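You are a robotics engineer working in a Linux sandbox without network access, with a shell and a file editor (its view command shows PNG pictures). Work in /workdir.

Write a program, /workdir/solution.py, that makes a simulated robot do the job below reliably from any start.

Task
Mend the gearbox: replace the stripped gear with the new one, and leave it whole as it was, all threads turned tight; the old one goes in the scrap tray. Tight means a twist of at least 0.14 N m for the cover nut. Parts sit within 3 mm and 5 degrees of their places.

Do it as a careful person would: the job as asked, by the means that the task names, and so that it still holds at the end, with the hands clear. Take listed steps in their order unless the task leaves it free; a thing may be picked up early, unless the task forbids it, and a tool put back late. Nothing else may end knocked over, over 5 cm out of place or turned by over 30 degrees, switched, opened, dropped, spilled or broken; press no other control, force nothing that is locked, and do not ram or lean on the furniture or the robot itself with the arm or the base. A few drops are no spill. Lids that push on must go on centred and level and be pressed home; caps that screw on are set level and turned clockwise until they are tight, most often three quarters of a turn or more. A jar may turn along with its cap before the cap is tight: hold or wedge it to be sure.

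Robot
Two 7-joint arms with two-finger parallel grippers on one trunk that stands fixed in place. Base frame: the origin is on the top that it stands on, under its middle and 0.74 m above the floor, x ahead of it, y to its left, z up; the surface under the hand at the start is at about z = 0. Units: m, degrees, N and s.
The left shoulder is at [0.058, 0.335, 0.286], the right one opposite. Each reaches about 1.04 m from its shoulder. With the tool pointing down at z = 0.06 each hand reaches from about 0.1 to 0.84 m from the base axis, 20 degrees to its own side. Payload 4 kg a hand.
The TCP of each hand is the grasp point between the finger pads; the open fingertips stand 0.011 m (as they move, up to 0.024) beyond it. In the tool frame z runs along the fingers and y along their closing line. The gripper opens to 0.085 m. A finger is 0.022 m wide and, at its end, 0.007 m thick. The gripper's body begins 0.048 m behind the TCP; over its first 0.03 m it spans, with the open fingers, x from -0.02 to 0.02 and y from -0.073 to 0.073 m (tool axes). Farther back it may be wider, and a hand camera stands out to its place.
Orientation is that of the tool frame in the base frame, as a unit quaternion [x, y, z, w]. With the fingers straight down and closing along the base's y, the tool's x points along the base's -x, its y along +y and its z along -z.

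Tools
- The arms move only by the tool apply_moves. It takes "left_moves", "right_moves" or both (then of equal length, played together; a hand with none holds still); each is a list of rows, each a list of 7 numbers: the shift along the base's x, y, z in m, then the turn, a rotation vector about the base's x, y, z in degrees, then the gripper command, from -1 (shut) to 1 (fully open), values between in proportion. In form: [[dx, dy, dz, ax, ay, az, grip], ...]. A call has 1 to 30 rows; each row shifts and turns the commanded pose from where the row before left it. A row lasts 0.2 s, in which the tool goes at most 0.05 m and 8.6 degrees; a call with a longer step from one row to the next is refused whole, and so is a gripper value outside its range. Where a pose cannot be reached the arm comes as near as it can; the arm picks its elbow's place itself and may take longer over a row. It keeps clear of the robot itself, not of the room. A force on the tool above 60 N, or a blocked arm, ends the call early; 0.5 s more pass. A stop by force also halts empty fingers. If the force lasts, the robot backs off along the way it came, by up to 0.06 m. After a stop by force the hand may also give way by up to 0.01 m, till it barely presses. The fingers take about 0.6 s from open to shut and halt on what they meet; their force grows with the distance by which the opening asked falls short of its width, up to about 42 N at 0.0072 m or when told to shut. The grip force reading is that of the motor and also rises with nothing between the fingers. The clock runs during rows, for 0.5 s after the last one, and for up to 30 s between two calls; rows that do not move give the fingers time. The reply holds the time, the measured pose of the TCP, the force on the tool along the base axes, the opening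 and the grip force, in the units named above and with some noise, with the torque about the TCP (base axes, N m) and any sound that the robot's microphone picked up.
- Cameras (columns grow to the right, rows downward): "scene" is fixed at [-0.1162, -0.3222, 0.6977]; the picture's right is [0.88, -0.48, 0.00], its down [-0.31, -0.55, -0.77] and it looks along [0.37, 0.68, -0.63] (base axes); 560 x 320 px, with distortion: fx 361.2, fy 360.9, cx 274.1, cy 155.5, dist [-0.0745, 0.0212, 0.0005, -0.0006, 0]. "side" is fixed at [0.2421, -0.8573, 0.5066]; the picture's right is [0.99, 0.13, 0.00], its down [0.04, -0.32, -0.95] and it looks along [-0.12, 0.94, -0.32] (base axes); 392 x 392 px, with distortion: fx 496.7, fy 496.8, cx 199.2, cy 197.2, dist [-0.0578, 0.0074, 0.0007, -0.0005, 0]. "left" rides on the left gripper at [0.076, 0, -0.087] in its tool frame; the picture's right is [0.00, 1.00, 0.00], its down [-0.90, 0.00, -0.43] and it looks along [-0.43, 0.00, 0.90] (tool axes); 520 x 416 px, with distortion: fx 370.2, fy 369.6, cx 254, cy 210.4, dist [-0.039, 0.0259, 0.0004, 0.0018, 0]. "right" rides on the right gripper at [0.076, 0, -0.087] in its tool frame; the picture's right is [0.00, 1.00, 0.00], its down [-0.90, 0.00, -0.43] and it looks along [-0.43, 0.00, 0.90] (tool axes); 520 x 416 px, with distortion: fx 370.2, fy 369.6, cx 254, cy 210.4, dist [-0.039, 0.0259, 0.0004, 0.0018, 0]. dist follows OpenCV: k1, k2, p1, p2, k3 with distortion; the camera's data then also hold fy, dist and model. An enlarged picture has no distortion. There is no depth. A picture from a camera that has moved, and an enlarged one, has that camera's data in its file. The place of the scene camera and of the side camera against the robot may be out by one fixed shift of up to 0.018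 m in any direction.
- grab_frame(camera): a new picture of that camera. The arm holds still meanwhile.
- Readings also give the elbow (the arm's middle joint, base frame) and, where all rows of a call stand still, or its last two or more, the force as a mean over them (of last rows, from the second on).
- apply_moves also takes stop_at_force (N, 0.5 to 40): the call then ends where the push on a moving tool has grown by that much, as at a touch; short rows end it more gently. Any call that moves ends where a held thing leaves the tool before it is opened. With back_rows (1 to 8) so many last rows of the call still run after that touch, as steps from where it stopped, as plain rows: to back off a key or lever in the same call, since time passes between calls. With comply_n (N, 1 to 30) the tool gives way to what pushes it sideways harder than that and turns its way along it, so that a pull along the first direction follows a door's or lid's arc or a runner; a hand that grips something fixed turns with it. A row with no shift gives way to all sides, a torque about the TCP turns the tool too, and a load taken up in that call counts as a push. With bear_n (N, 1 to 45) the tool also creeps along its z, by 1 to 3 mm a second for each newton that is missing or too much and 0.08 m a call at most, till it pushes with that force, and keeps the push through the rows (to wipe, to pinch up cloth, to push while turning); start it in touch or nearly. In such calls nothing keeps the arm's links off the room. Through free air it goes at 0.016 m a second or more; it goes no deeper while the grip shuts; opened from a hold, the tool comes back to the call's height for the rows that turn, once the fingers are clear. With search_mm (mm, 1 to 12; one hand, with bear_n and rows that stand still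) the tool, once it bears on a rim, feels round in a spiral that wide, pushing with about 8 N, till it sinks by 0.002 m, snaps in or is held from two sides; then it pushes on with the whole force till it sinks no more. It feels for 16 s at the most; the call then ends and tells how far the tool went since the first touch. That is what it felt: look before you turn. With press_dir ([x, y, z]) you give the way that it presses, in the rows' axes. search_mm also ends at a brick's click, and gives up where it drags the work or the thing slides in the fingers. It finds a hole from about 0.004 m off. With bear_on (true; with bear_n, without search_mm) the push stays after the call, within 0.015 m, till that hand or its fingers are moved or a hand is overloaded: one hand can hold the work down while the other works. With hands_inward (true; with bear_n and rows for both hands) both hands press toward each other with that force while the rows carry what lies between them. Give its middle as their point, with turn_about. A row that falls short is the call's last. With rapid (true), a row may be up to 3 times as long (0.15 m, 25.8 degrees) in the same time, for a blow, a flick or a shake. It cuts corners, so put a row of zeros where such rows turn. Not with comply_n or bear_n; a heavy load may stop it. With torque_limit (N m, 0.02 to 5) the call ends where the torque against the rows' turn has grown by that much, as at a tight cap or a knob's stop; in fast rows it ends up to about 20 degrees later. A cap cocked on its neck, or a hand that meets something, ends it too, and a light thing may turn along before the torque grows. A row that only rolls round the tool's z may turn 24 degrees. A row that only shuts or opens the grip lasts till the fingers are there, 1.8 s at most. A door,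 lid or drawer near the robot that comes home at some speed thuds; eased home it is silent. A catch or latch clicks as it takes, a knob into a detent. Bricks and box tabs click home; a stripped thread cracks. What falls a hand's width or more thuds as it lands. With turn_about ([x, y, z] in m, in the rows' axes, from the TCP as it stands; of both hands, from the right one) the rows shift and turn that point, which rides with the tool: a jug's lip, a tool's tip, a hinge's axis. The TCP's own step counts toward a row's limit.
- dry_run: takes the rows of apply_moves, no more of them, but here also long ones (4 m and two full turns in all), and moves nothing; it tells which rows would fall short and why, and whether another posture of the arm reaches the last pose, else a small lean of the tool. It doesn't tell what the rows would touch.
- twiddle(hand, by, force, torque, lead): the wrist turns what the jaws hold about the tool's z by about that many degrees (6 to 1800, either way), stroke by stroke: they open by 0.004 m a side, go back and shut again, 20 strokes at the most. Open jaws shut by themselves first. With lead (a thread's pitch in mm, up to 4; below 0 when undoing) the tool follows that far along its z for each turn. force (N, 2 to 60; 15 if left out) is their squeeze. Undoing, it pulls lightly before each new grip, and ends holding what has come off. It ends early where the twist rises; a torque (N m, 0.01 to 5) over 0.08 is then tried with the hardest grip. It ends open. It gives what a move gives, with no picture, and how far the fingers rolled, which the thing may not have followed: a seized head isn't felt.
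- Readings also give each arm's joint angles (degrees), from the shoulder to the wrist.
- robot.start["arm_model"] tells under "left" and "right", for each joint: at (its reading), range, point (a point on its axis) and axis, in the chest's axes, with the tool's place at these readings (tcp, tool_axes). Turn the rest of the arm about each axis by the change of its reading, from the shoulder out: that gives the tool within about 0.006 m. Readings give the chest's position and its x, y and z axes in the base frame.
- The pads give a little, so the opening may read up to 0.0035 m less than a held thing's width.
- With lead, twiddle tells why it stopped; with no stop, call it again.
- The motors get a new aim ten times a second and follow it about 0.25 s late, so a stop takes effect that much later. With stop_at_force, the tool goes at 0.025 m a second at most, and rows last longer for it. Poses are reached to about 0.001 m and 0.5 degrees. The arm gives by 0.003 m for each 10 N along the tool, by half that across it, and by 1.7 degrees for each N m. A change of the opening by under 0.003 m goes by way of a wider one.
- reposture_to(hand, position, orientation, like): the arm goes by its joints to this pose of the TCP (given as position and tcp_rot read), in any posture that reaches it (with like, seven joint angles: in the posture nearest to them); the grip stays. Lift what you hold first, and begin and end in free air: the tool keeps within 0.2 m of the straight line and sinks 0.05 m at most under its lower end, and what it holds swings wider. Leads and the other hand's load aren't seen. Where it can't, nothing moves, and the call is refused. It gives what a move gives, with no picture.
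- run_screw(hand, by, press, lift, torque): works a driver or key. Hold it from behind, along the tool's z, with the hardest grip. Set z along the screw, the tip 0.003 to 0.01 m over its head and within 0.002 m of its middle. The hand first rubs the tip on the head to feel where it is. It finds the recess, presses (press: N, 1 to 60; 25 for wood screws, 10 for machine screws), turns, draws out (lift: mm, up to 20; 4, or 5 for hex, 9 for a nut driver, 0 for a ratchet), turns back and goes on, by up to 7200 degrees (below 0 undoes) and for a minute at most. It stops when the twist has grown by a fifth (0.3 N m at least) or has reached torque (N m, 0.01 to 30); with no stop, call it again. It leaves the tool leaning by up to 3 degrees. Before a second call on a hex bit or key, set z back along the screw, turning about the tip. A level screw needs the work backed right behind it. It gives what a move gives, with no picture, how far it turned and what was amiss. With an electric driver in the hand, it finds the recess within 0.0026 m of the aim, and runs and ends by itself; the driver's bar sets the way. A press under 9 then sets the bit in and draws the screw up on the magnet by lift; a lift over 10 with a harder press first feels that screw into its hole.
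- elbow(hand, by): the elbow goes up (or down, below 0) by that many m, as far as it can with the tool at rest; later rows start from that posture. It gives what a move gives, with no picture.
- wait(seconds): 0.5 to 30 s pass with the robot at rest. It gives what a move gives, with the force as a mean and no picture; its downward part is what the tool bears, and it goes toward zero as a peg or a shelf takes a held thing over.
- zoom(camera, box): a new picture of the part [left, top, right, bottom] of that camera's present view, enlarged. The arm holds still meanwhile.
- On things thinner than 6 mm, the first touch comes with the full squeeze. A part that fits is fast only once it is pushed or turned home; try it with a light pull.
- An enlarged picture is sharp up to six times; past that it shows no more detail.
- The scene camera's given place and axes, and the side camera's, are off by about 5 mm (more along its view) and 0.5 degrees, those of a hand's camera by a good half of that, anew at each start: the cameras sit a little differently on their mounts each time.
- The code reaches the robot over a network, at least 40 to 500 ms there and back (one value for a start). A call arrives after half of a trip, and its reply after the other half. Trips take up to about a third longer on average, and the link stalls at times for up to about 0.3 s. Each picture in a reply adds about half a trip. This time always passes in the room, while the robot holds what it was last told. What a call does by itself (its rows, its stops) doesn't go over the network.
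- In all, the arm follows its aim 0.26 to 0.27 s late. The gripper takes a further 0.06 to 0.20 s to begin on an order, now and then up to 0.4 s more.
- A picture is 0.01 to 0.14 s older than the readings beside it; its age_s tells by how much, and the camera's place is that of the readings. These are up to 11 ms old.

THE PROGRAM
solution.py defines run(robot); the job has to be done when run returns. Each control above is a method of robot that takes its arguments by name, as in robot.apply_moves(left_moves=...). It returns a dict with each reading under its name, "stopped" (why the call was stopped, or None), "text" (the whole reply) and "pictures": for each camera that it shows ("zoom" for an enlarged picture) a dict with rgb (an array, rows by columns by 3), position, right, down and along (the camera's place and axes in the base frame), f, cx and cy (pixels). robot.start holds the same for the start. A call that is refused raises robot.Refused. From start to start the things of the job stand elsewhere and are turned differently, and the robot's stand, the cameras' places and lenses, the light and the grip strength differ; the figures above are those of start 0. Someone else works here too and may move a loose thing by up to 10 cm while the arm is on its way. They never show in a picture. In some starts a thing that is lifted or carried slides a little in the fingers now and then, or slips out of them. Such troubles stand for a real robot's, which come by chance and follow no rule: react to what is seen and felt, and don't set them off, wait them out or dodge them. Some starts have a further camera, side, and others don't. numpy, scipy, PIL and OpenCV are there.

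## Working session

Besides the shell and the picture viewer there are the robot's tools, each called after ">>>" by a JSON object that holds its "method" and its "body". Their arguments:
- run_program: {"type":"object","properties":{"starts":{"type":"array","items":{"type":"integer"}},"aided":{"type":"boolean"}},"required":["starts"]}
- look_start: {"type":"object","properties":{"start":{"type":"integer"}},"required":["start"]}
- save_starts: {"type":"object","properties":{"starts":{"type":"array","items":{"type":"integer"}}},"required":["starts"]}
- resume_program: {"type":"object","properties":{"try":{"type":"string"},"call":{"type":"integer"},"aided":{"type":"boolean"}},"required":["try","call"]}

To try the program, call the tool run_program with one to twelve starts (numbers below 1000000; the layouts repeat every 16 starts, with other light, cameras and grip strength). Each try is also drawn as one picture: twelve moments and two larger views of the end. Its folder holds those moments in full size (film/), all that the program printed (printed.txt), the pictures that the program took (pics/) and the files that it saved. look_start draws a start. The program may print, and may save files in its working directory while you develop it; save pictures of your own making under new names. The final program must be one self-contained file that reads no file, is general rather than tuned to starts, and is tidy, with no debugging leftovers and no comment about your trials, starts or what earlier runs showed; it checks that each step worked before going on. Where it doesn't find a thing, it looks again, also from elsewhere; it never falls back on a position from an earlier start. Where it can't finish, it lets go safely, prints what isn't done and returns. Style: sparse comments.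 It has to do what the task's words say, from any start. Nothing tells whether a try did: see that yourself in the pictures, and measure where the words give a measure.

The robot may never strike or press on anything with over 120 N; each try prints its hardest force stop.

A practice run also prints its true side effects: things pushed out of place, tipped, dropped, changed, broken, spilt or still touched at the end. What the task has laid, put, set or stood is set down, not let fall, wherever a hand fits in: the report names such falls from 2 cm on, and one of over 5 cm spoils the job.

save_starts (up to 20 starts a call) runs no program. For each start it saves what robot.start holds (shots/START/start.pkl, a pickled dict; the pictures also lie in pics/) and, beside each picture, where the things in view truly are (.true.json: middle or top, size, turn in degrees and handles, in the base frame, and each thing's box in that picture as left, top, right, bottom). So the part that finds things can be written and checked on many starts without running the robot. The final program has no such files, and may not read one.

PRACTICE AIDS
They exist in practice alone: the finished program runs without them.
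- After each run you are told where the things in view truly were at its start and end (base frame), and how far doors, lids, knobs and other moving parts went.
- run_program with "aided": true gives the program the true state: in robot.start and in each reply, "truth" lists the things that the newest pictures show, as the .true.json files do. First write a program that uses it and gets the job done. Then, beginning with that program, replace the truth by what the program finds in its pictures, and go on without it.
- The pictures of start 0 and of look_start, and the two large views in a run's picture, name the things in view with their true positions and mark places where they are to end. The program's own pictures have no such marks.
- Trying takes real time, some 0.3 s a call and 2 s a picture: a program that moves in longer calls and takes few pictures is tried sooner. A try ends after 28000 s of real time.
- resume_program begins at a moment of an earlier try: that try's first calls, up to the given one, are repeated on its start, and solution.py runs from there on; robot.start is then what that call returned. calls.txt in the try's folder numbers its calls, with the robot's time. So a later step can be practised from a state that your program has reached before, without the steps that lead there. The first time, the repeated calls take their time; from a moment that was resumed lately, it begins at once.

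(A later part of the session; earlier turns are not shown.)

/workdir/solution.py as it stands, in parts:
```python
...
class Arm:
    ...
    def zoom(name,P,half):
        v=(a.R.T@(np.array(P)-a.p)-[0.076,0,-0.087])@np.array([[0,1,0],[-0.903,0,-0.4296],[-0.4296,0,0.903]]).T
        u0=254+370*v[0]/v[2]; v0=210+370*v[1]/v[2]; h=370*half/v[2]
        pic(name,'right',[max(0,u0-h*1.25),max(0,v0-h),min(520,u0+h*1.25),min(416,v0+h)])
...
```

```bash
cd /workdir && cat > dev/base.py <<'EOF'
import math
from dataclasses import dataclass

import cv2
import numpy as np
from scipy.spatial.transform import Rotation

UP = np.array([0.0, 0.0, 1.0])
DOWN = np.diag([-1.0, 1.0, -1.0])
CELL = 0.002
MAP_LOW = np.array([-0.16, -0.3])
MAP_SHAPE = (330, 480)
HUB = np.array([0.19, 0.12])


class Trouble(Exception):
    pass


@dataclass(frozen=True)
class Part:
    name: str
    height: float
    radius: float
    width: float
    tips: float
    opening: float
    seat: tuple


NUT = Part("nut", 0.014, 0.01, 0.02, 0.002, 0.028, (0.038, 0.0, 0.062))
COVER = Part("cover", 0.008, 0.055, 0.054, 0.001, 0.066, (0.0, 0.0, 0.054))
SPINDLE = Part("spindle", 0.059, 0.0145, 0.01, 0.037, 0.021, (-0.017, 0.0, 0.027))
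OLD_GEAR = Part("stripped gear", 0.048, 0.018, 0.012, 0.03, 0.022, (0.007, 0.0, 0.022))
NEW_GEAR = Part("new gear", 0.048, 0.018, 0.012, 0.03, 0.022, (0.007, 0.0, 0.022))
COVER_SIZE = (0.096, 0.054)
TRAY_SIZE = (0.1, 0.085)
TRAY_FLOOR, TRAY_RIM = 0.004, 0.025
RIM, STUD_TOP = 0.054, 0.071
PITCH = 0.001


def turn(vector):
    return Rotation.from_rotvec(vector, degrees=True).as_matrix()


def attitude(yaw, lean=0.0):
    return turn([0, 0, yaw]) @ DOWN @ turn([0, lean, 0])


def wrap(angle, period=360.0):
    return (angle + period / 2) % period - period / 2


class Frame:
    def __init__(self, p=(0, 0, 0), R=None):
        self.p = np.array(p, float)
        self.R = np.eye(3) if R is None else np.array(R, float)

    @classmethod
    def upright(cls, p, heading=0.0):
        return cls(p, turn([0, 0, heading]))

    @classmethod
    def of_hand(cls, pose):
        return cls(pose[:3], attitude(*pose[3:]))

    def __call__(self, points):
        return np.asarray(points, float) @ self.R.T + self.p

    def __mul__(self, other):
        return Frame(self(other.p), self.R @ other.R)

    def inverse(self):
        return Frame(-self.p @ self.R, self.R.T)

    @property
    def heading(self):
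        return math.degrees(math.atan2(self.R[1, 0], self.R[0, 0]))

    @property
    def tilt(self):
        return math.degrees(math.acos(np.clip(self.R[2, 2], -1, 1)))


def block(x, y, z, step=0.005):
    axes = [np.linspace(a, b, int(abs(b - a) / step) + 2) for a, b in (x, y, z)]
    return np.stack(np.meshgrid(*axes), -1).reshape(-1, 3)


def ring(radius, z, count=24):
    a = np.arange(count) * 2 * np.pi / count
    return np.stack([radius * np.cos(a), radius * np.sin(a), np.full(count, z)], 1)


def tip_reach(width):
    return float(np.interp(width, [0.02, 0.03, 0.04, 0.054, 0.07, 0.085],
                           [0.0243, 0.0237, 0.0224, 0.0201, 0.0164, 0.0112]))


def hand_points(width):
    tip, half = tip_reach(width), width / 2
    side = np.vstack([block((-0.011, 0.011), (half, half + 0.007), (tip - 0.006, tip), 0.006),
                      block((-0.011, 0.011), (half, half + 0.014), (tip - 0.035, tip - 0.011), 0.012),
                      block((-0.02, 0.02), (half, half + 0.03), (tip - 0.055, tip - 0.042), 0.014),
                      block((-0.02, 0.02), (0.0, 0.064 + 0.1 * width), (-0.08, -0.05), 0.016)])
    camera = [block((0.03, 0.1), (-0.025, 0.025), (-0.12, -0.08), 0.025),
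              block((0.03, 0.085), (-0.048, 0.048), (-0.17, -0.14), 0.03)]
    wrist = [ring(0.047, -z, 16) for z in np.arange(0.08, 0.37, 0.04)]
    return np.vstack([side, side * [1, -1, 1]] + camera + wrist)


def part_points(part):
    if part is COVER:
        return block((-0.048, 0.048), (-0.027, 0.027), (0, 0.008), 0.009)
    lift = 0.0 if part is NUT else 0.012
    return np.vstack([ring(part.radius, lift, 12), ring(0.003, 0.0, 4), ring(0.005, part.height, 4)])


class Terrain:
    """Heights of all that stands on the bench."""
    XY = MAP_LOW + CELL * np.stack(np.indices(MAP_SHAPE), -1)

    def __init__(self, height=None):
        self.height = np.zeros(MAP_SHAPE, np.float32) if height is None else height.copy()
        self.grown = {}

    @classmethod
    def inside(cls, frame, size):
        return (np.abs((cls.XY - frame.p[:2]) @ turn([0, 0, frame.heading])[:2, :2]) <= np.array(size) / 2).all(-1)

    @classmethod
    def within(cls, centre, radius):
        return np.linalg.norm(cls.XY - centre[:2], axis=-1) <= radius

    def add(self, cells, top):
        self.height[cells] = np.maximum(self.height[cells], top)
        self.grown = {}

    def gap(self, points, margin):
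        n = 2 * round(margin / CELL) + 1
        if n not in self.grown:
            self.grown[n] = cv2.dilate(self.height, cv2.getStructuringElement(cv2.MORPH_ELLIPSE, (n, n)))
        index = np.clip(np.rint((points[..., :2] - MAP_LOW) / CELL).astype(int), 0, np.array(MAP_SHAPE) - 1)
        return (points[..., 2] - self.grown[n][index[..., 0], index[..., 1]]).min(-1)


class Arm:
    """The right arm. A pose is x, y, z, yaw and lean; the yaw counts on past half a turn."""

    def __init__(self, robot):
        self.robot, self.reply = robot, robot.start
        self.command = 1.0
        self.left_model = robot.start["arm_model"]["left"]
        self.left_base = np.array(self.left_model["point"][0][:2])
        self.left_turn = robot.start["left_joint angles"][0]

    @property
    def frame(self):
        return Frame(self.reply["right_position"], Rotation.from_quat(self.reply["right_tcp_rot"]).as_matrix())

    @property
    def pose(self):
        frame = self.frame
        guess = self.reply["right_joint angles"][6] - 100.0
        yaw = guess + wrap(math.degrees(math.atan2(-frame.R[0, 1], frame.R[1, 1])) - guess)
        return np.r_[frame.p, yaw, math.degrees(math.atan2(frame.R[2, 0], -frame.R[2, 2]))]

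    @property
    def width(self):
        return self.reply["right_grip_width"]

    def row(self, shift=(0, 0, 0), roll=0.0):
        return [*shift, 0, 0, roll, self.command]

    def play(self, rows, **options):
        self.reply = self.robot.apply_moves(right_moves=np.array(rows, float).tolist(), **options)
        return self.reply["stopped"]

    def set_opening(self, width):
        self.command = float(np.clip(width / 0.0425 - 1, -1, 1))

    def grip(self, width):
        self.set_opening(width)
        self.play([self.row()])

    def rows_through(self, poses, step, angle=8.0, roll=22.0):
        rows, last, R = [], self.pose, self.frame.R
        for pose in poses:
            d = np.asarray(pose, float) - last
            rolling = rows and np.abs(d[[0, 1, 2, 4]]).max() < 1e-9 and abs(last[4]) < 1e-9
            n = max(1, math.ceil(max(np.linalg.norm(d[:3]) / step, np.hypot(*d[3:]) / (roll if rolling else angle))))
            for k in range(1, n + 1):
                Q = attitude(*(last + d * k / n)[3:])
                rows.append([*(d[:3] / n), *Rotation.from_matrix(Q @ R.T).as_rotvec(degrees=True), self.command])
                R = Q
            last = last + d
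        return rows

    def follow(self, poses, step=0.03, **options):
        rows = self.rows_through(poses, step)
        for k in range(0, len(rows), 30):
            if self.play(rows[k:k + 30], **options):
                return self.reply["stopped"]
        return None

    def shift(self, by, step=0.01, **options):
        n = max(1, math.ceil(np.linalg.norm(by) / step))
        return self.play([self.row(np.array(by) / min(n, 30))] * min(n, 30), **options)

    def settle(self, pose, tolerance=0.0005):
        for _ in range(4):
            error = np.abs(self.pose - pose)
            if np.linalg.norm(error[:3]) < tolerance and error[3:].max() < 0.7:
                return
            self.follow([pose], 0.01)

    def reaches(self, poses):
        rows = self.rows_through(poses, 1.0, 60.0, 90.0)
        try:
            return "fall short" not in self.robot.dry_run(right_moves=np.array(rows, float).tolist())["text"]
        except self.robot.Refused:
            return False

    def left_away(self, target):
        """Folds the left arm and points it away from the target."""
        away = self.left_base - target[:2]
        goal = -float(np.clip(math.degrees(math.atan2(away[1], away[0])) % 360, 85, 170))
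        if abs(goal - self.left_turn) < 12:
            return
        model = self.left_model
        for angle in np.linspace(self.left_turn, goal, math.ceil(abs(goal - self.left_turn) / 45) + 1)[1:]:
            joints = [float(angle), 15, 0, 80, 0, 85, -90]
            tool = Frame(self.reply["chest position"])
            for at, point, axis, value in zip(model["at"], model["point"], model["axis"], joints):
                Q = turn(np.array(axis) / np.linalg.norm(axis) * (value - at))
                tool = tool * Frame(point - Q @ point, Q)
            tool = tool * Frame(model["tcp"], np.array(model["tool_axes"]).T)
            try:
                self.reply = self.robot.reposture_to(hand="left", position=tool.p.tolist(), like=joints,
                                                     orientation=Rotation.from_matrix(tool.R).as_quat().tolist())
            except self.robot.Refused:
                return
            self.left_turn = float(angle)
EOF
cat > dev/trace.py <<'EOF'


import pickle, time, traceback
NAMES = {'cover nut': 'nut', 'gear cover': 'cover', 'clutch spindle': 'spindle', 'stripped gear': 'stripped gear', 'new gear': 'new gear', 'scrap tray': 'tray'}
class Traced:
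    def __init__(self, robot):
        self._r = robot; self.start = robot.start; self.Refused = robot.Refused; self.truth = {}; self.n = 0
        self.f = open('log.txt', 'w'); self.pf = open('pics.pkl', 'wb'); self.shown = {}; self.tag = ''; self.last = robot.start
        self._upd(robot.start)
    def _upd(self, r):
        t = r.get('truth') or []
        for x in (t['things'] if isinstance(t, dict) else t):
            if 'centre' in x: self.truth[NAMES.get(x['name'], x['name'])] = x
    def note(self, *a):
        self.f.write('# ' + ' '.join(str(np.round(x, 4).tolist()) if isinstance(x, (np.ndarray, float)) else str(x) for x in a) + '\n'); self.f.flush()
    def __getattr__(self, name):
        fn = getattr(self._r, name)
        def call(**k):
            self.n += 1
            try: r = fn(**k)
            except self.Refused as e:
                self.f.write('%d %s REFUSED %s\n' % (self.n, name, str(e)[:200])); raise
            self._upd(r)
            if name == 'dry_run':
                self.f.write('%d dry %s\n' % (self.n, 'no' if 'fall short' in r['text'] else 'ok')); return r
            if name in ('grab_frame', 'zoom'):
                p = dict(r['pictures']['zoom' if name == 'zoom' else k['camera']]); p['png'] = cv2.imencode('.png', p.pop('rgb'))[1]
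                p.update(n=self.n, tag=self.tag, cam=k['camera'], truth=dict(self.truth), tcp=self.last['right_position'], quat=self.last['right_tcp_rot'], w=self.last['right_grip_width'])
                pickle.dump(p, self.pf); self.pf.flush(); self.f.write('%d pic %s\n' % (self.n, self.tag)); return r
            self.last = r
            R = Rotation.from_quat(r['right_tcp_rot']).as_matrix(); g = r['right_joint angles'][6] - 100
            ch = ''
            for n_, x in self.truth.items():
                v = (x['centre'], x['yaw'], x['tilt'])
                if self.shown.get(n_) != v:
                    self.shown[n_] = v; ch += ' %s%s y%.0f t%.0f' % (n_[:5], [round(c * 1000) for c in x['centre']], x['yaw'], x['tilt'])
            extra = ' | '.join(x for x in r['text'].split('\n') if x.strip() and not x.startswith(('left_', 'right_', 'chest', 'time_s', 'truth')))
            self.f.write('%d %s t%.1f [%.1f %.1f %.1f] y%.1f l%.1f F%s Mz%.2f w%.1f g%.0f %s%s %s\n' % (self.n, name[:3] + (str(len(k['right_moves'])) if 'right_moves' in k else ''), r['time_s'], *[c * 1000 for c in r['right_position']],
                g + wrap(math.degrees(math.atan2(-R[0, 1], R[1, 1])) - g), math.degrees(math.atan2(R[2, 0], -R[2, 2])), r['right_contact_force'], r['right_moment'][2], r['right_grip_width'] * 1000, r['right_grasp_force'],
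                ','.join('%s=%s' % (a[:4], b) for a, b in k.items() if a not in ('right_moves', 'hand', 'position', 'orientation', 'like')), ch, extra[:260])); self.f.flush()
            return r
        return call

_run = run
def run(robot):
    global TR
    TR = Traced(robot); t0 = time.time()
    try: _run(TR)
    except Exception:
        TR.note(traceback.format_exc()); print(traceback.format_exc()[-900:])
    print('sim %.0f s, real %.0f s, %d calls' % (TR.last['time_s'], time.time() - t0, TR.n))
def note(*a): TR.note(*a)
EOF
cat > dev/sight_aided.py <<'EOF'


class Sight:
    def __init__(self, robot, arm):
        self.robot, self.arm = robot, arm
    def pic(self, tag, point=None, half=0.04):
        TR.tag = tag
        if point is None: return self.robot.grab_frame(camera='right')
        v = (self.arm.frame.inverse()(point) - [0.076, 0, -0.087]) @ np.array([[0, 1, 0], [-0.903, 0, -0.4296], [-0.4296, 0, 0.903]]).T
        u0 = 254 + 370 * v[0] / v[2]; v0 = 210 + 370 * v[1] / v[2]; h = 370 * half / v[2]
        self.robot.zoom(camera='right', box=[int(b) for b in (max(0, u0 - h * 1.25), max(0, v0 - h), min(520, u0 + h * 1.25), min(416, v0 + h))])
    def true(self, part):
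        x = TR.truth.get(part.name)
        if x is None: return None
        return Frame(np.array(x['centre']) - UP * part.height / 2, turn([0, 0, x['yaw'] + 180]) @ turn([x['tilt'], 0, 0]))
    def bench(self):
        T = Terrain(); L = TR.truth['gearbox leaflet']
        loc = (T.XY - L['centre'][:2]) @ turn([0, 0, L['yaw']])[:2, :2]
        T.height = np.where((abs(loc[..., 0]) < 0.215) & (abs(loc[..., 1]) < 0.1), np.minimum(0.27, (loc[..., 1] + 0.1) * 2.0), 0).astype(np.float32)
        for n, x in TR.truth.items():
            if n in ('gear block', 'cheek rest', 'former cheek'): T.add(T.inside(Frame.upright(x['centre'], x['yaw']), x['size'][:2]), 0.028)
        T.add(T.XY[..., 0] < -0.04, 0.01); T.add(T.XY[..., 1] < -0.12, 0.01); T.add(T.XY[..., 1] > 0.45, 0.01)
        return T.height
    def tray(self):
        x = TR.truth['tray']; return Frame.upright([*x['centre'][:2], 0], x['yaw'])
    def look(self, part, guess):
        self.pic('wide ' + part.name); self.pic('look ' + part.name, guess([0, 0, part.height / 2]), 0.06 if part is COVER else 0.035)
        return self.true(part)
    def held(self, part, guess):
        self.pic('held ' + part.name, (self.arm.frame * guess)([0, 0, part.height / 2]), 0.06 if part is COVER else 0.03)
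        t = self.true(part); h = self.arm.frame.inverse() * t
        if np.linalg.norm(h.p - guess.p) > 0.0015: note('SLID', part.name, 1000 * (h.p - guess.p), 'tilt', t.tilt); return Frame([h.p[0], 0, h.p[2]], guess.R)
        return guess
EOF
cat > dev/job0.py <<'EOF'


class Job:
    def __init__(self, robot):
        self.robot = robot
        self.arm = Arm(robot)
        self.sight = Sight(robot, self.arm)
        self.places, self.load, self.grasp = {}, None, None
        self.box = self.tray = self.bench = None

    def seat(self, part):
        return self.box * Frame(part.seat)

    def terrain(self, without=None):
        ground = Terrain(self.bench)
        ground.add(ground.within(self.arm.left_base, 0.05), 0.5)
        ground.add(ground.within(np.zeros(2), 0.055), 0.13)
        ground.add(ground.inside(self.box, (0.14, 0.07)), 0.03)
        housing = ground.inside(self.box, (0.094, 0.052))
        ground.add(housing & ~ground.inside(self.box * Frame([-0.008, 0, 0]), (0.07, 0.045)), RIM)
        ground.add(housing, 0.042)
        ground.add(ground.within(self.box([-0.036, -0.035, 0]), 0.01), 0.055)
        if without is not NUT:
            ground.add(ground.within(self.box(NUT.seat), 0.003), STUD_TOP)
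        ground.add(ground.inside(self.tray, TRAY_SIZE) & ~ground.inside(self.tray, np.array(TRAY_SIZE) - 0.016), TRAY_RIM)
        for part, frame in self.places.items():
            if part is without or part is self.load:
                continue
            if part is COVER:
                ground.add(ground.inside(frame, COVER_SIZE), frame.p[2] + part.height)
            else:
                ground.add(ground.within(frame.p, part.radius), frame.p[2] + min(part.height, 0.021))
                ground.add(ground.within(frame.p, part.width / 2), frame.p[2] + part.height)
        return ground

    def body(self):
        points = hand_points(self.arm.width)
        return points if self.load is None else np.vstack([points, self.grasp(part_points(self.load))])

    def route(self, goal, then=()):
        """Poses that lead up, across and down to the goal, clear of all things and within reach."""
        here, ground, body = self.arm.pose, self.terrain(), self.body()
        leans = [here[4], goal[4]]
        shapes = [[], [[*HUB, here[3], here[4]], [*HUB, here[3], 0], [*HUB, goal[3], 0], [*HUB, goal[3], goal[4]]], [[*HUB, *goal[3:]]]]
        if abs(goal[3] - here[3]) > 100 and leans == [0, 0]:
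            shapes.reverse()
        for shape in shapes:
            legs = np.array([here[[0, 1, 3, 4]], *shape, goal[[0, 1, 3, 4]]], float)
            samples = np.vstack([np.linspace(a, b, 2 + int(max(np.abs(b - a)[:2].max() / 0.008, np.abs(b - a)[2:].max() / 6)))
                                 for a, b in zip(legs, legs[1:])])
            swept = np.array([body @ attitude(*s[2:]).T + [s[0], s[1], 0] for s in samples])
            for level in np.arange(max(here[2], goal[2]), 0.36, 0.01):
                if ground.gap(swept + level * UP, 0.006).min() > 0.007:
                    poses = [np.insert(leg, 2, level) for leg in legs] + [goal]
                    if self.arm.reaches(poses + list(then)):
                        return poses
                    break
        return None

    def travel(self, poses):
        if poses is None:
            raise Trouble("no way there")
        if self.arm.follow(poses):
            raise Trouble("stopped on the way")

    def attitudes(self, leans, yaws=None):
        now = self.arm.pose[3]
        yaws = sorted(range(-285, -59, 15), key=lambda yaw: abs(yaw - now) + 0.5 * abs(yaw + 240)) if yaws is None else yaws
        return [(yaw, lean) for lean in leans for yaw in yaws]

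    def grip_pose(self, part, frame, yaw, lean):
        depth = (part.height - part.tips) / 2
        return np.r_[frame([0, 0, part.tips + depth]) - attitude(yaw, lean)[:, 2] * (tip_reach(part.width) - depth), yaw, lean]

    def cover_yaws(self, heading):
        return sorted((yaw for yaw in heading + 180 * np.arange(-3, 2) if -290 < yaw < -55), key=lambda yaw: abs(yaw - self.arm.pose[3]))

    def plan_grip(self, part, frame, leans):
        ground = self.terrain(part)
        fingers = np.vstack([hand_points(part.opening), hand_points(part.width)])
        for yaw, lean in self.attitudes(leans, self.cover_yaws(frame.heading) if part is COVER else None):
            pose = self.grip_pose(part, frame, yaw, lean)
            if ground.gap(Frame.of_hand(pose)(fingers), 0.002) > 0.0003 or part in (COVER, NUT):
                top = frame.p[2] + part.height
                if part is COVER and frame.p[2] > 0.04: top = 0.07
                hover = pose + [0, 0, top + 0.012 - frame.p[2] - part.tips, 0, 0]
                poses = self.route(hover, [pose])
                if poses:
                    return pose, poses
        raise Trouble(f"the {part.name} is out of reach")

    def make_room(self, point):
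        if np.linalg.norm(point[:2] - self.arm.left_base) < 0.22:
            self.arm.left_away(point)

    def pick(self, part, leans=(0, -15, -25, 15)):
        arm = self.arm
        note('== pick', part.name)
        arm.grip(part.opening)
        for _ in range(5):
            frame = self.places[part]
            self.make_room(frame.p)
            pose, poses = self.plan_grip(part, frame, leans)
            self.travel(poses)
            arm.settle(poses[-1], 0.002)
            seen = self.sight.look(part, frame)
            self.places[part] = seen
            if seen.tilt > 10: raise Trouble(part.name + ' lies')
            if np.linalg.norm(seen.p - frame.p) > 0.004:
                note('MOVED', part.name, 1000 * (seen.p - frame.p)); continue
            if part is COVER: pose[3] += wrap(seen.heading - pose[3], 180)
            pose = self.grip_pose(part, seen, *pose[3:])
            arm.settle(np.r_[pose[:2], arm.pose[2], pose[3:]], 0.001)
            if arm.follow([pose], 0.005, stop_at_force=4):
                arm.shift([0, 0, 0.03]); continue
            arm.settle(pose)
            arm.grip(0.0)
            if abs(arm.width - part.width) < 0.003:
                self.load, self.grasp = part, arm.frame.inverse() * seen
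                self.grasp.p[1] = 0
                self.sight.held(part, self.grasp)
                return
            arm.grip(part.opening); arm.shift([0, 0, 0.03])
        raise Trouble("no grip on " + part.name)

    def check_load(self):
        part = self.load
        if self.arm.width < part.width - 0.004:
            self.load = None
            self.sight.pic('lost ' + part.name); self.robot.wait(seconds=1); self.sight.pic('lost ' + part.name)
            self.places[part] = self.sight.true(part)
            note('LOST', part.name, self.places[part].p, self.places[part].tilt); print('LOST', part.name, TR.truth[part.name])
            raise Trouble("lost " + part.name)

    def draw(self, by):
        if self.arm.shift([0, 0, by], 0.004, stop_at_force=10):
            raise Trouble("it sticks")
        self.check_load()

    def hold_pose(self, target, yaw):
        up = self.grasp.R[:, 2]
        lean = math.degrees(math.atan2(up[0], -up[2]))
        return np.r_[target - attitude(yaw, lean) @ self.grasp.p, yaw, lean]

    def bring(self, target, above):
        part, arm = self.load, self.arm
        note('== bring', part.name, target.p)
        self.make_room(target.p)
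        ground = self.terrain()
        fingers = hand_points(part.opening)
        yaws = None
        if part is COVER:
            offset = (Frame(R=attitude(0, 0)) * self.grasp).heading
            yaws = [yaw for yaw in target.heading - offset + 360 * np.arange(-2, 2) if -300 < yaw < -55]
        for yaw, _ in self.attitudes([0], yaws):
            pose = self.hold_pose(target.p, yaw)
            if ground.gap(Frame.of_hand(pose)(fingers), 0.002) > 0.0003 or part in (COVER, NUT):
                poses = self.route(pose + [0, 0, above, 0, 0], [pose])
                if poses:
                    break
        else:
            raise Trouble("no way to bring the " + part.name)
        self.travel(poses)
        self.check_load()
        self.grasp = self.sight.held(part, self.grasp)
        self.sight.pic('over ' + part.name)
        return yaw

    def short_of(self, target):
        return self.arm.frame(self.grasp.p)[2] - target.p[2]

    def lower(self, target, yaw, entry, press=False):
        arm = self.arm
        arm.follow([self.hold_pose(target.p + UP * (entry + 0.003), yaw)], 0.005, stop_at_force=4)
        if not arm.reply['stopped']:
            arm.settle(self.hold_pose(target.p + UP * (entry + 0.003), yaw), 0.0004)
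            self.check_load()
            arm.shift([0, 0, -self.short_of(target) - 0.003], 0.002, stop_at_force=3)
        if press or self.short_of(target) > 0.0015:
            arm.play([arm.row()] * 12, bear_n=5, comply_n=1.5)
        self.check_load()
        note('short', 1000 * self.short_of(target))
        return abs(self.short_of(target)) < 0.002

    def release(self, target):
        part, arm = self.load, self.arm
        arm.grip(part.opening)
        self.load, self.places[part] = None, target
        arm.shift([0, 0, part.height - part.tips + 0.012])
        self.places[part] = self.sight.look(part, target)
        note('released', part.name, 1000 * (self.places[part].p - target.p), self.places[part].tilt, wrap(self.places[part].heading - target.heading))

    def put(self, target, above, entry, press=False):
        part = self.load
        for _ in range(3):
            yaw = self.bring(target, above)
            if self.lower(target, yaw, entry, press):
                return self.release(target)
            self.draw(above - self.short_of(target))
        raise Trouble("does not seat: " + part.name)

    def free_spot(self):
        part = self.load
        ground = self.terrain()
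        ground.add(ground.within(self.places[NEW_GEAR].p, 0.035), 0.05)
        ground.add(ground.inside(self.tray, TRAY_SIZE), TRAY_RIM)
        spots = block((-0.02, 0.32), (-0.14, 0.44), (0, 0), 0.01)[::2]
        found = []
        for yaw in range(-270, -89, 45 if part is NUT else 15):
            hand = Frame.of_hand(self.hold_pose(np.zeros(3), yaw))
            thing = (hand * self.grasp)(part_points(part))
            near = spots[ground.gap(spots[:, None] + thing, 0.008) > -0.002]
            points = np.vstack([hand(hand_points(part.opening + 0.01)), thing]) + 0.003 * UP
            room = sum(ground.gap(near[:, None] + points, margin) > 0 for margin in (0.006, 0.012, 0.018, 0.024))
            cost = np.linalg.norm(near - self.box.p, axis=1) - 0.03 * room + abs(yaw - self.arm.pose[3]) * 0.0003
            cost += 2 * np.maximum(0, 0.2 - np.linalg.norm(near[:, :2] - self.arm.left_base, axis=1))
            found += [(c, yaw, *s) for c, s, r in zip(cost, near, room) if r]
        tried = []
        for _, yaw, *spot in sorted(found):
            if len(tried) < 25 and all(np.linalg.norm(np.array(spot) - s) > 0.025 or abs(yaw - y) > 30 for s, y in tried):
                tried.append((spot, yaw))
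                pose = self.hold_pose(np.array(spot), yaw)
                if self.route(pose + [0, 0, 0.03, 0, 0], [pose]):
                    return Frame.upright(spot, (Frame.of_hand(pose) * self.grasp).heading)
        raise Trouble("no room for the " + part.name)

    def yaw_span(self, pose):
        ends = []
        for options in (range(-285, -180, 15), range(-75, -181, -15)):
            ends.append(next((yaw for yaw in options if self.arm.reaches([np.r_[pose[:3], yaw, 0]])), pose[3]))
        note('span', ends)
        return ends[0], min(ends[1], ends[0] + 192)

    def over_nut(self, foot, yaw):
        return self.grip_pose(NUT, Frame([*self.box(NUT.seat)[:2], foot]), yaw, 0)

    def stroke(self, angle, rise, step=24.0, **options):
        n = math.ceil(abs(angle) / step)
        return [self.arm.row((0, 0, rise / n), angle / n)] * n

    def undo_nut(self):
        arm, foot = self.arm, NUT.seat[2]
        note('== undo')
        arm.grip(NUT.opening)
        self.travel(self.route(self.over_nut(foot + 0.026, -210)))
        low, high = self.yaw_span(self.over_nut(foot, -210))
        arm.follow([self.over_nut(foot + 0.026, low)]); arm.settle(self.over_nut(foot + 0.026, low), 0.001)
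        if arm.follow([self.over_nut(foot, low)], 0.005, stop_at_force=4):
            raise Trouble("the fingers met something beside the nut")
        turned, rise = 0.0, (high - low) / 360 * PITCH
        while turned < 3600:
            arm.settle(self.over_nut(foot, low), 0.0008)
            arm.set_opening(0.0)
            arm.play([arm.row()] + self.stroke(high - low, rise, 8 if turned == 0 else 24))
            if abs(arm.width - NUT.width) > 0.003:
                raise Trouble("no hold on the nut")
            turned += high - low
            foot = min(foot + rise, 0.068)
            if turned > 1900 and not arm.shift([0, 0, 0.005], 0.001, stop_at_force=4):
                self.load, self.grasp = NUT, Frame([0, 0, tip_reach(NUT.width) + NUT.tips], DOWN)
                self.sight.held(NUT, self.grasp)
                note('turned', turned)
                return turned
            arm.set_opening(NUT.opening)
            arm.play([arm.row(), arm.row((0, 0, self.over_nut(foot, low)[2] - arm.pose[2]))] + self.stroke(low - high, 0))
        raise Trouble("the nut does not come off")

    def tighten_nut(self, turns):
        arm, foot = self.arm, 0.068
        note('== tighten')
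        low, high = self.yaw_span(self.over_nut(foot, -210))
        turned, sink = 0.0, (high - low) / 360 * PITCH
        while turned < turns + 200:
            arm.set_opening(NUT.opening)
            arm.play([arm.row(), arm.row((0, 0, self.over_nut(foot, low)[2] - arm.pose[2]))] + self.stroke(high - arm.pose[3] + 0.01, 0))
            arm.settle(self.over_nut(foot, high), 0.0008)
            arm.grip(0.0)
            if turned < 350:
                arm.play(self.stroke(low - high, 0, 8), bear_n=4, comply_n=2)
            else:
                arm.play(self.stroke(low - high, -sink, 24 if turned < turns - 400 else 8) + [arm.row()] * 3)
            turned += high - low
            foot = max(foot - sink, NUT.seat[2])
        arm.grip(NUT.opening); arm.settle(self.over_nut(foot, low + 60), 0.0008)
        self.sight.pic('nut tight')
        for torque in (0.15, 0.2):
            arm.reply = self.robot.twiddle(hand="right", by=60, force=40, torque=torque)
            print('twiddle', torque, arm.reply['stopped'], TR.truth['nut']['yaw'], TR.truth['cover']['yaw'])
            arm.settle(self.over_nut(foot, low + 60), 0.0008)
        arm.grip(NUT.opening); arm.shift([0, 0, 0.03])

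    def fit_cover(self):
        arm, target = self.arm, self.seat(COVER)
        yaw = self.bring(target, 0.045)
        top = self.places[SPINDLE].p + UP * 0.03
        lead = Frame(target.p + 2 * np.r_[(top - self.box(SPINDLE.seat))[:2], 0], target.R)
        arm.settle(self.hold_pose(lead.p + UP * 0.036, yaw))
        arm.shift([0, 0, -0.012], 0.002, stop_at_force=3)
        if not self.lower(target, yaw, 0.018, True):
            raise Trouble('cover does not seat')
        self.release(target)

    def survey(self):
        arm, sight = self.arm, self.sight
        arm.left_away(np.array([0.16, 0.23]))
        arm.follow([[0.25, 0.05, max(0.31, arm.pose[2]), 0, 0], [0.21, 0.08, 0.28, 0, 0], [0.21, 0.08, 0.28, -180, 0]])
        for pose in ([0.22, 0.02, 0.28, -180, 8], [0.22, 0.24, 0.28, -180, 8], [0.2, 0.12, 0.28, -255, 8]):
            arm.follow([pose]); sight.pic('survey')
        cover = sight.true(COVER)
        self.box = Frame.upright([*cover.p[:2], 0], cover.heading)
        self.tray, self.bench = sight.tray(), sight.bench()
        self.places = {part: sight.true(part) for part in (NUT, COVER, SPINDLE, OLD_GEAR, NEW_GEAR)}
        for yaw, lean, z in ((-270, 0, 0.13), (-225, -15, 0.13), (-180, 0, 0.13), (-180, 20, 0.15)):
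            arm.follow([[self.box.p[0] + 0.005, self.box.p[1], z, yaw, lean]]); sight.pic('box', self.box([0, 0, 0.06]), 0.055)

    def work(self):
        self.survey()
        turns = self.undo_nut()
        self.draw(0.004)
        self.put(self.free_spot(), 0.03, 0.002)
        self.pick(COVER); self.draw(0.038)
        self.put(self.free_spot(), 0.03, 0.002)
        self.pick(SPINDLE); self.draw(0.035)
        self.put(self.places[COVER] * Frame([NUT.seat[0], 0, 0.001]), 0.03, 0.007, True)
        self.pick(OLD_GEAR); self.draw(0.036)
        self.tray = self.sight.tray()
        self.put(self.tray * Frame([0, 0, TRAY_FLOOR]), 0.035, 0.002)
        self.pick(NEW_GEAR); self.draw(0.012)
        self.put(self.seat(NEW_GEAR), 0.05, 0.012, True)
        self.pick(SPINDLE); self.draw(0.014)
        self.put(self.seat(SPINDLE), 0.05, 0.007, True)
        self.pick(COVER); self.draw(0.012)
        self.fit_cover()
        self.pick(NUT); self.draw(0.012)
        target = self.box * Frame([NUT.seat[0], 0, 0.068])
        yaw = self.bring(target, 0.016)
        self.lower(target, yaw, 0.003, True)
        self.load = None
        self.tighten_nut(turns)
        for yaw, lean, z in ((-270, 0, 0.13), (-180, 20, 0.15)):
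            self.arm.follow([[self.box.p[0] + 0.005, self.box.p[1], z, yaw, lean]]); self.sight.pic('final', self.box([0, 0, 0.06]), 0.055)


def run(robot):
    job = Job(robot)
    try:
        job.work()
    except Trouble as e:
        print('Trouble:', e)
        job.arm.grip(0.03) if job.load is None else None
        if job.load is None:
            job.arm.shift([0, 0, 0.1]); job.arm.follow([[0.2, 0.15, 0.28, -180, 8]]); job.sight.pic('after trouble')
EOF
cat dev/base.py dev/sight_aided.py dev/job0.py dev/trace.py > solution.py && python3 -c "import solution"
```

```text
(no output)
```

>>> {"method": "run_program", "body": {"starts": [1], "aided": true}}

```text
start 1: the program ran to its end; ended at 658 s after 367 calls; force stops 0; side effects: none; picture: runs/020_start1/film.png
truly, at the start (base frame, m): new gear middle [0.239, 0.323, 0.024], turned 78.0 degrees; clutch spindle middle [0.16, 0.173, 0.057], turned -90.0 degrees; gear cover middle [0.16, 0.19, 0.058], turned -90.0 degrees; cover nut middle [0.16, 0.228, 0.069], turned -90.0 degrees; stripped gear middle [0.16, 0.197, 0.046], turned -90.0 degrees; scrap tray top [0.011, 0.18, 0.004], turned 171.0 degrees; gearbox leaflet middle [0.39, 0.182, 0.133], turned -89.0 degrees; gear block middle [0.17, 0.335, 0.009], turned -90.0 degrees; former cheek middle [0.213, -0.192, 0.02], turned -88.0 degrees
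truly, at the end (base frame, m): new gear middle [0.16, 0.197, 0.046], turned 79.0 degrees; clutch spindle middle [0.16, 0.173, 0.057], turned -96.0 degrees; gear cover middle [0.16, 0.19, 0.058], turned -90.0 degrees; cover nut middle [0.16, 0.228, 0.069], turned 28.0 degrees; stripped gear middle [0.012, 0.18, 0.028], turned -105.0 degrees; scrap tray top [0.011, 0.18, 0.004], turned 171.0 degrees; gear block middle [0.17, 0.335, 0.009], turned -90.0 degrees; scrap tray middle [0.011, 0.18, 0.013], turned 171.0 degrees; gearbox leaflet middle [0.39, 0.182, 0.133], turned -89.0 degrees; former cheek middle [0.213, -0.192, 0.02], turned -88.0 degrees; cheek rest middle [0.125, -0.192, 0.009], turned -90.0 degrees
twiddle 0.15 None 29.0 -90.0
twiddle 0.2 None 28.0 -90.0
sim 658 s, real 658 s, 367 calls
```

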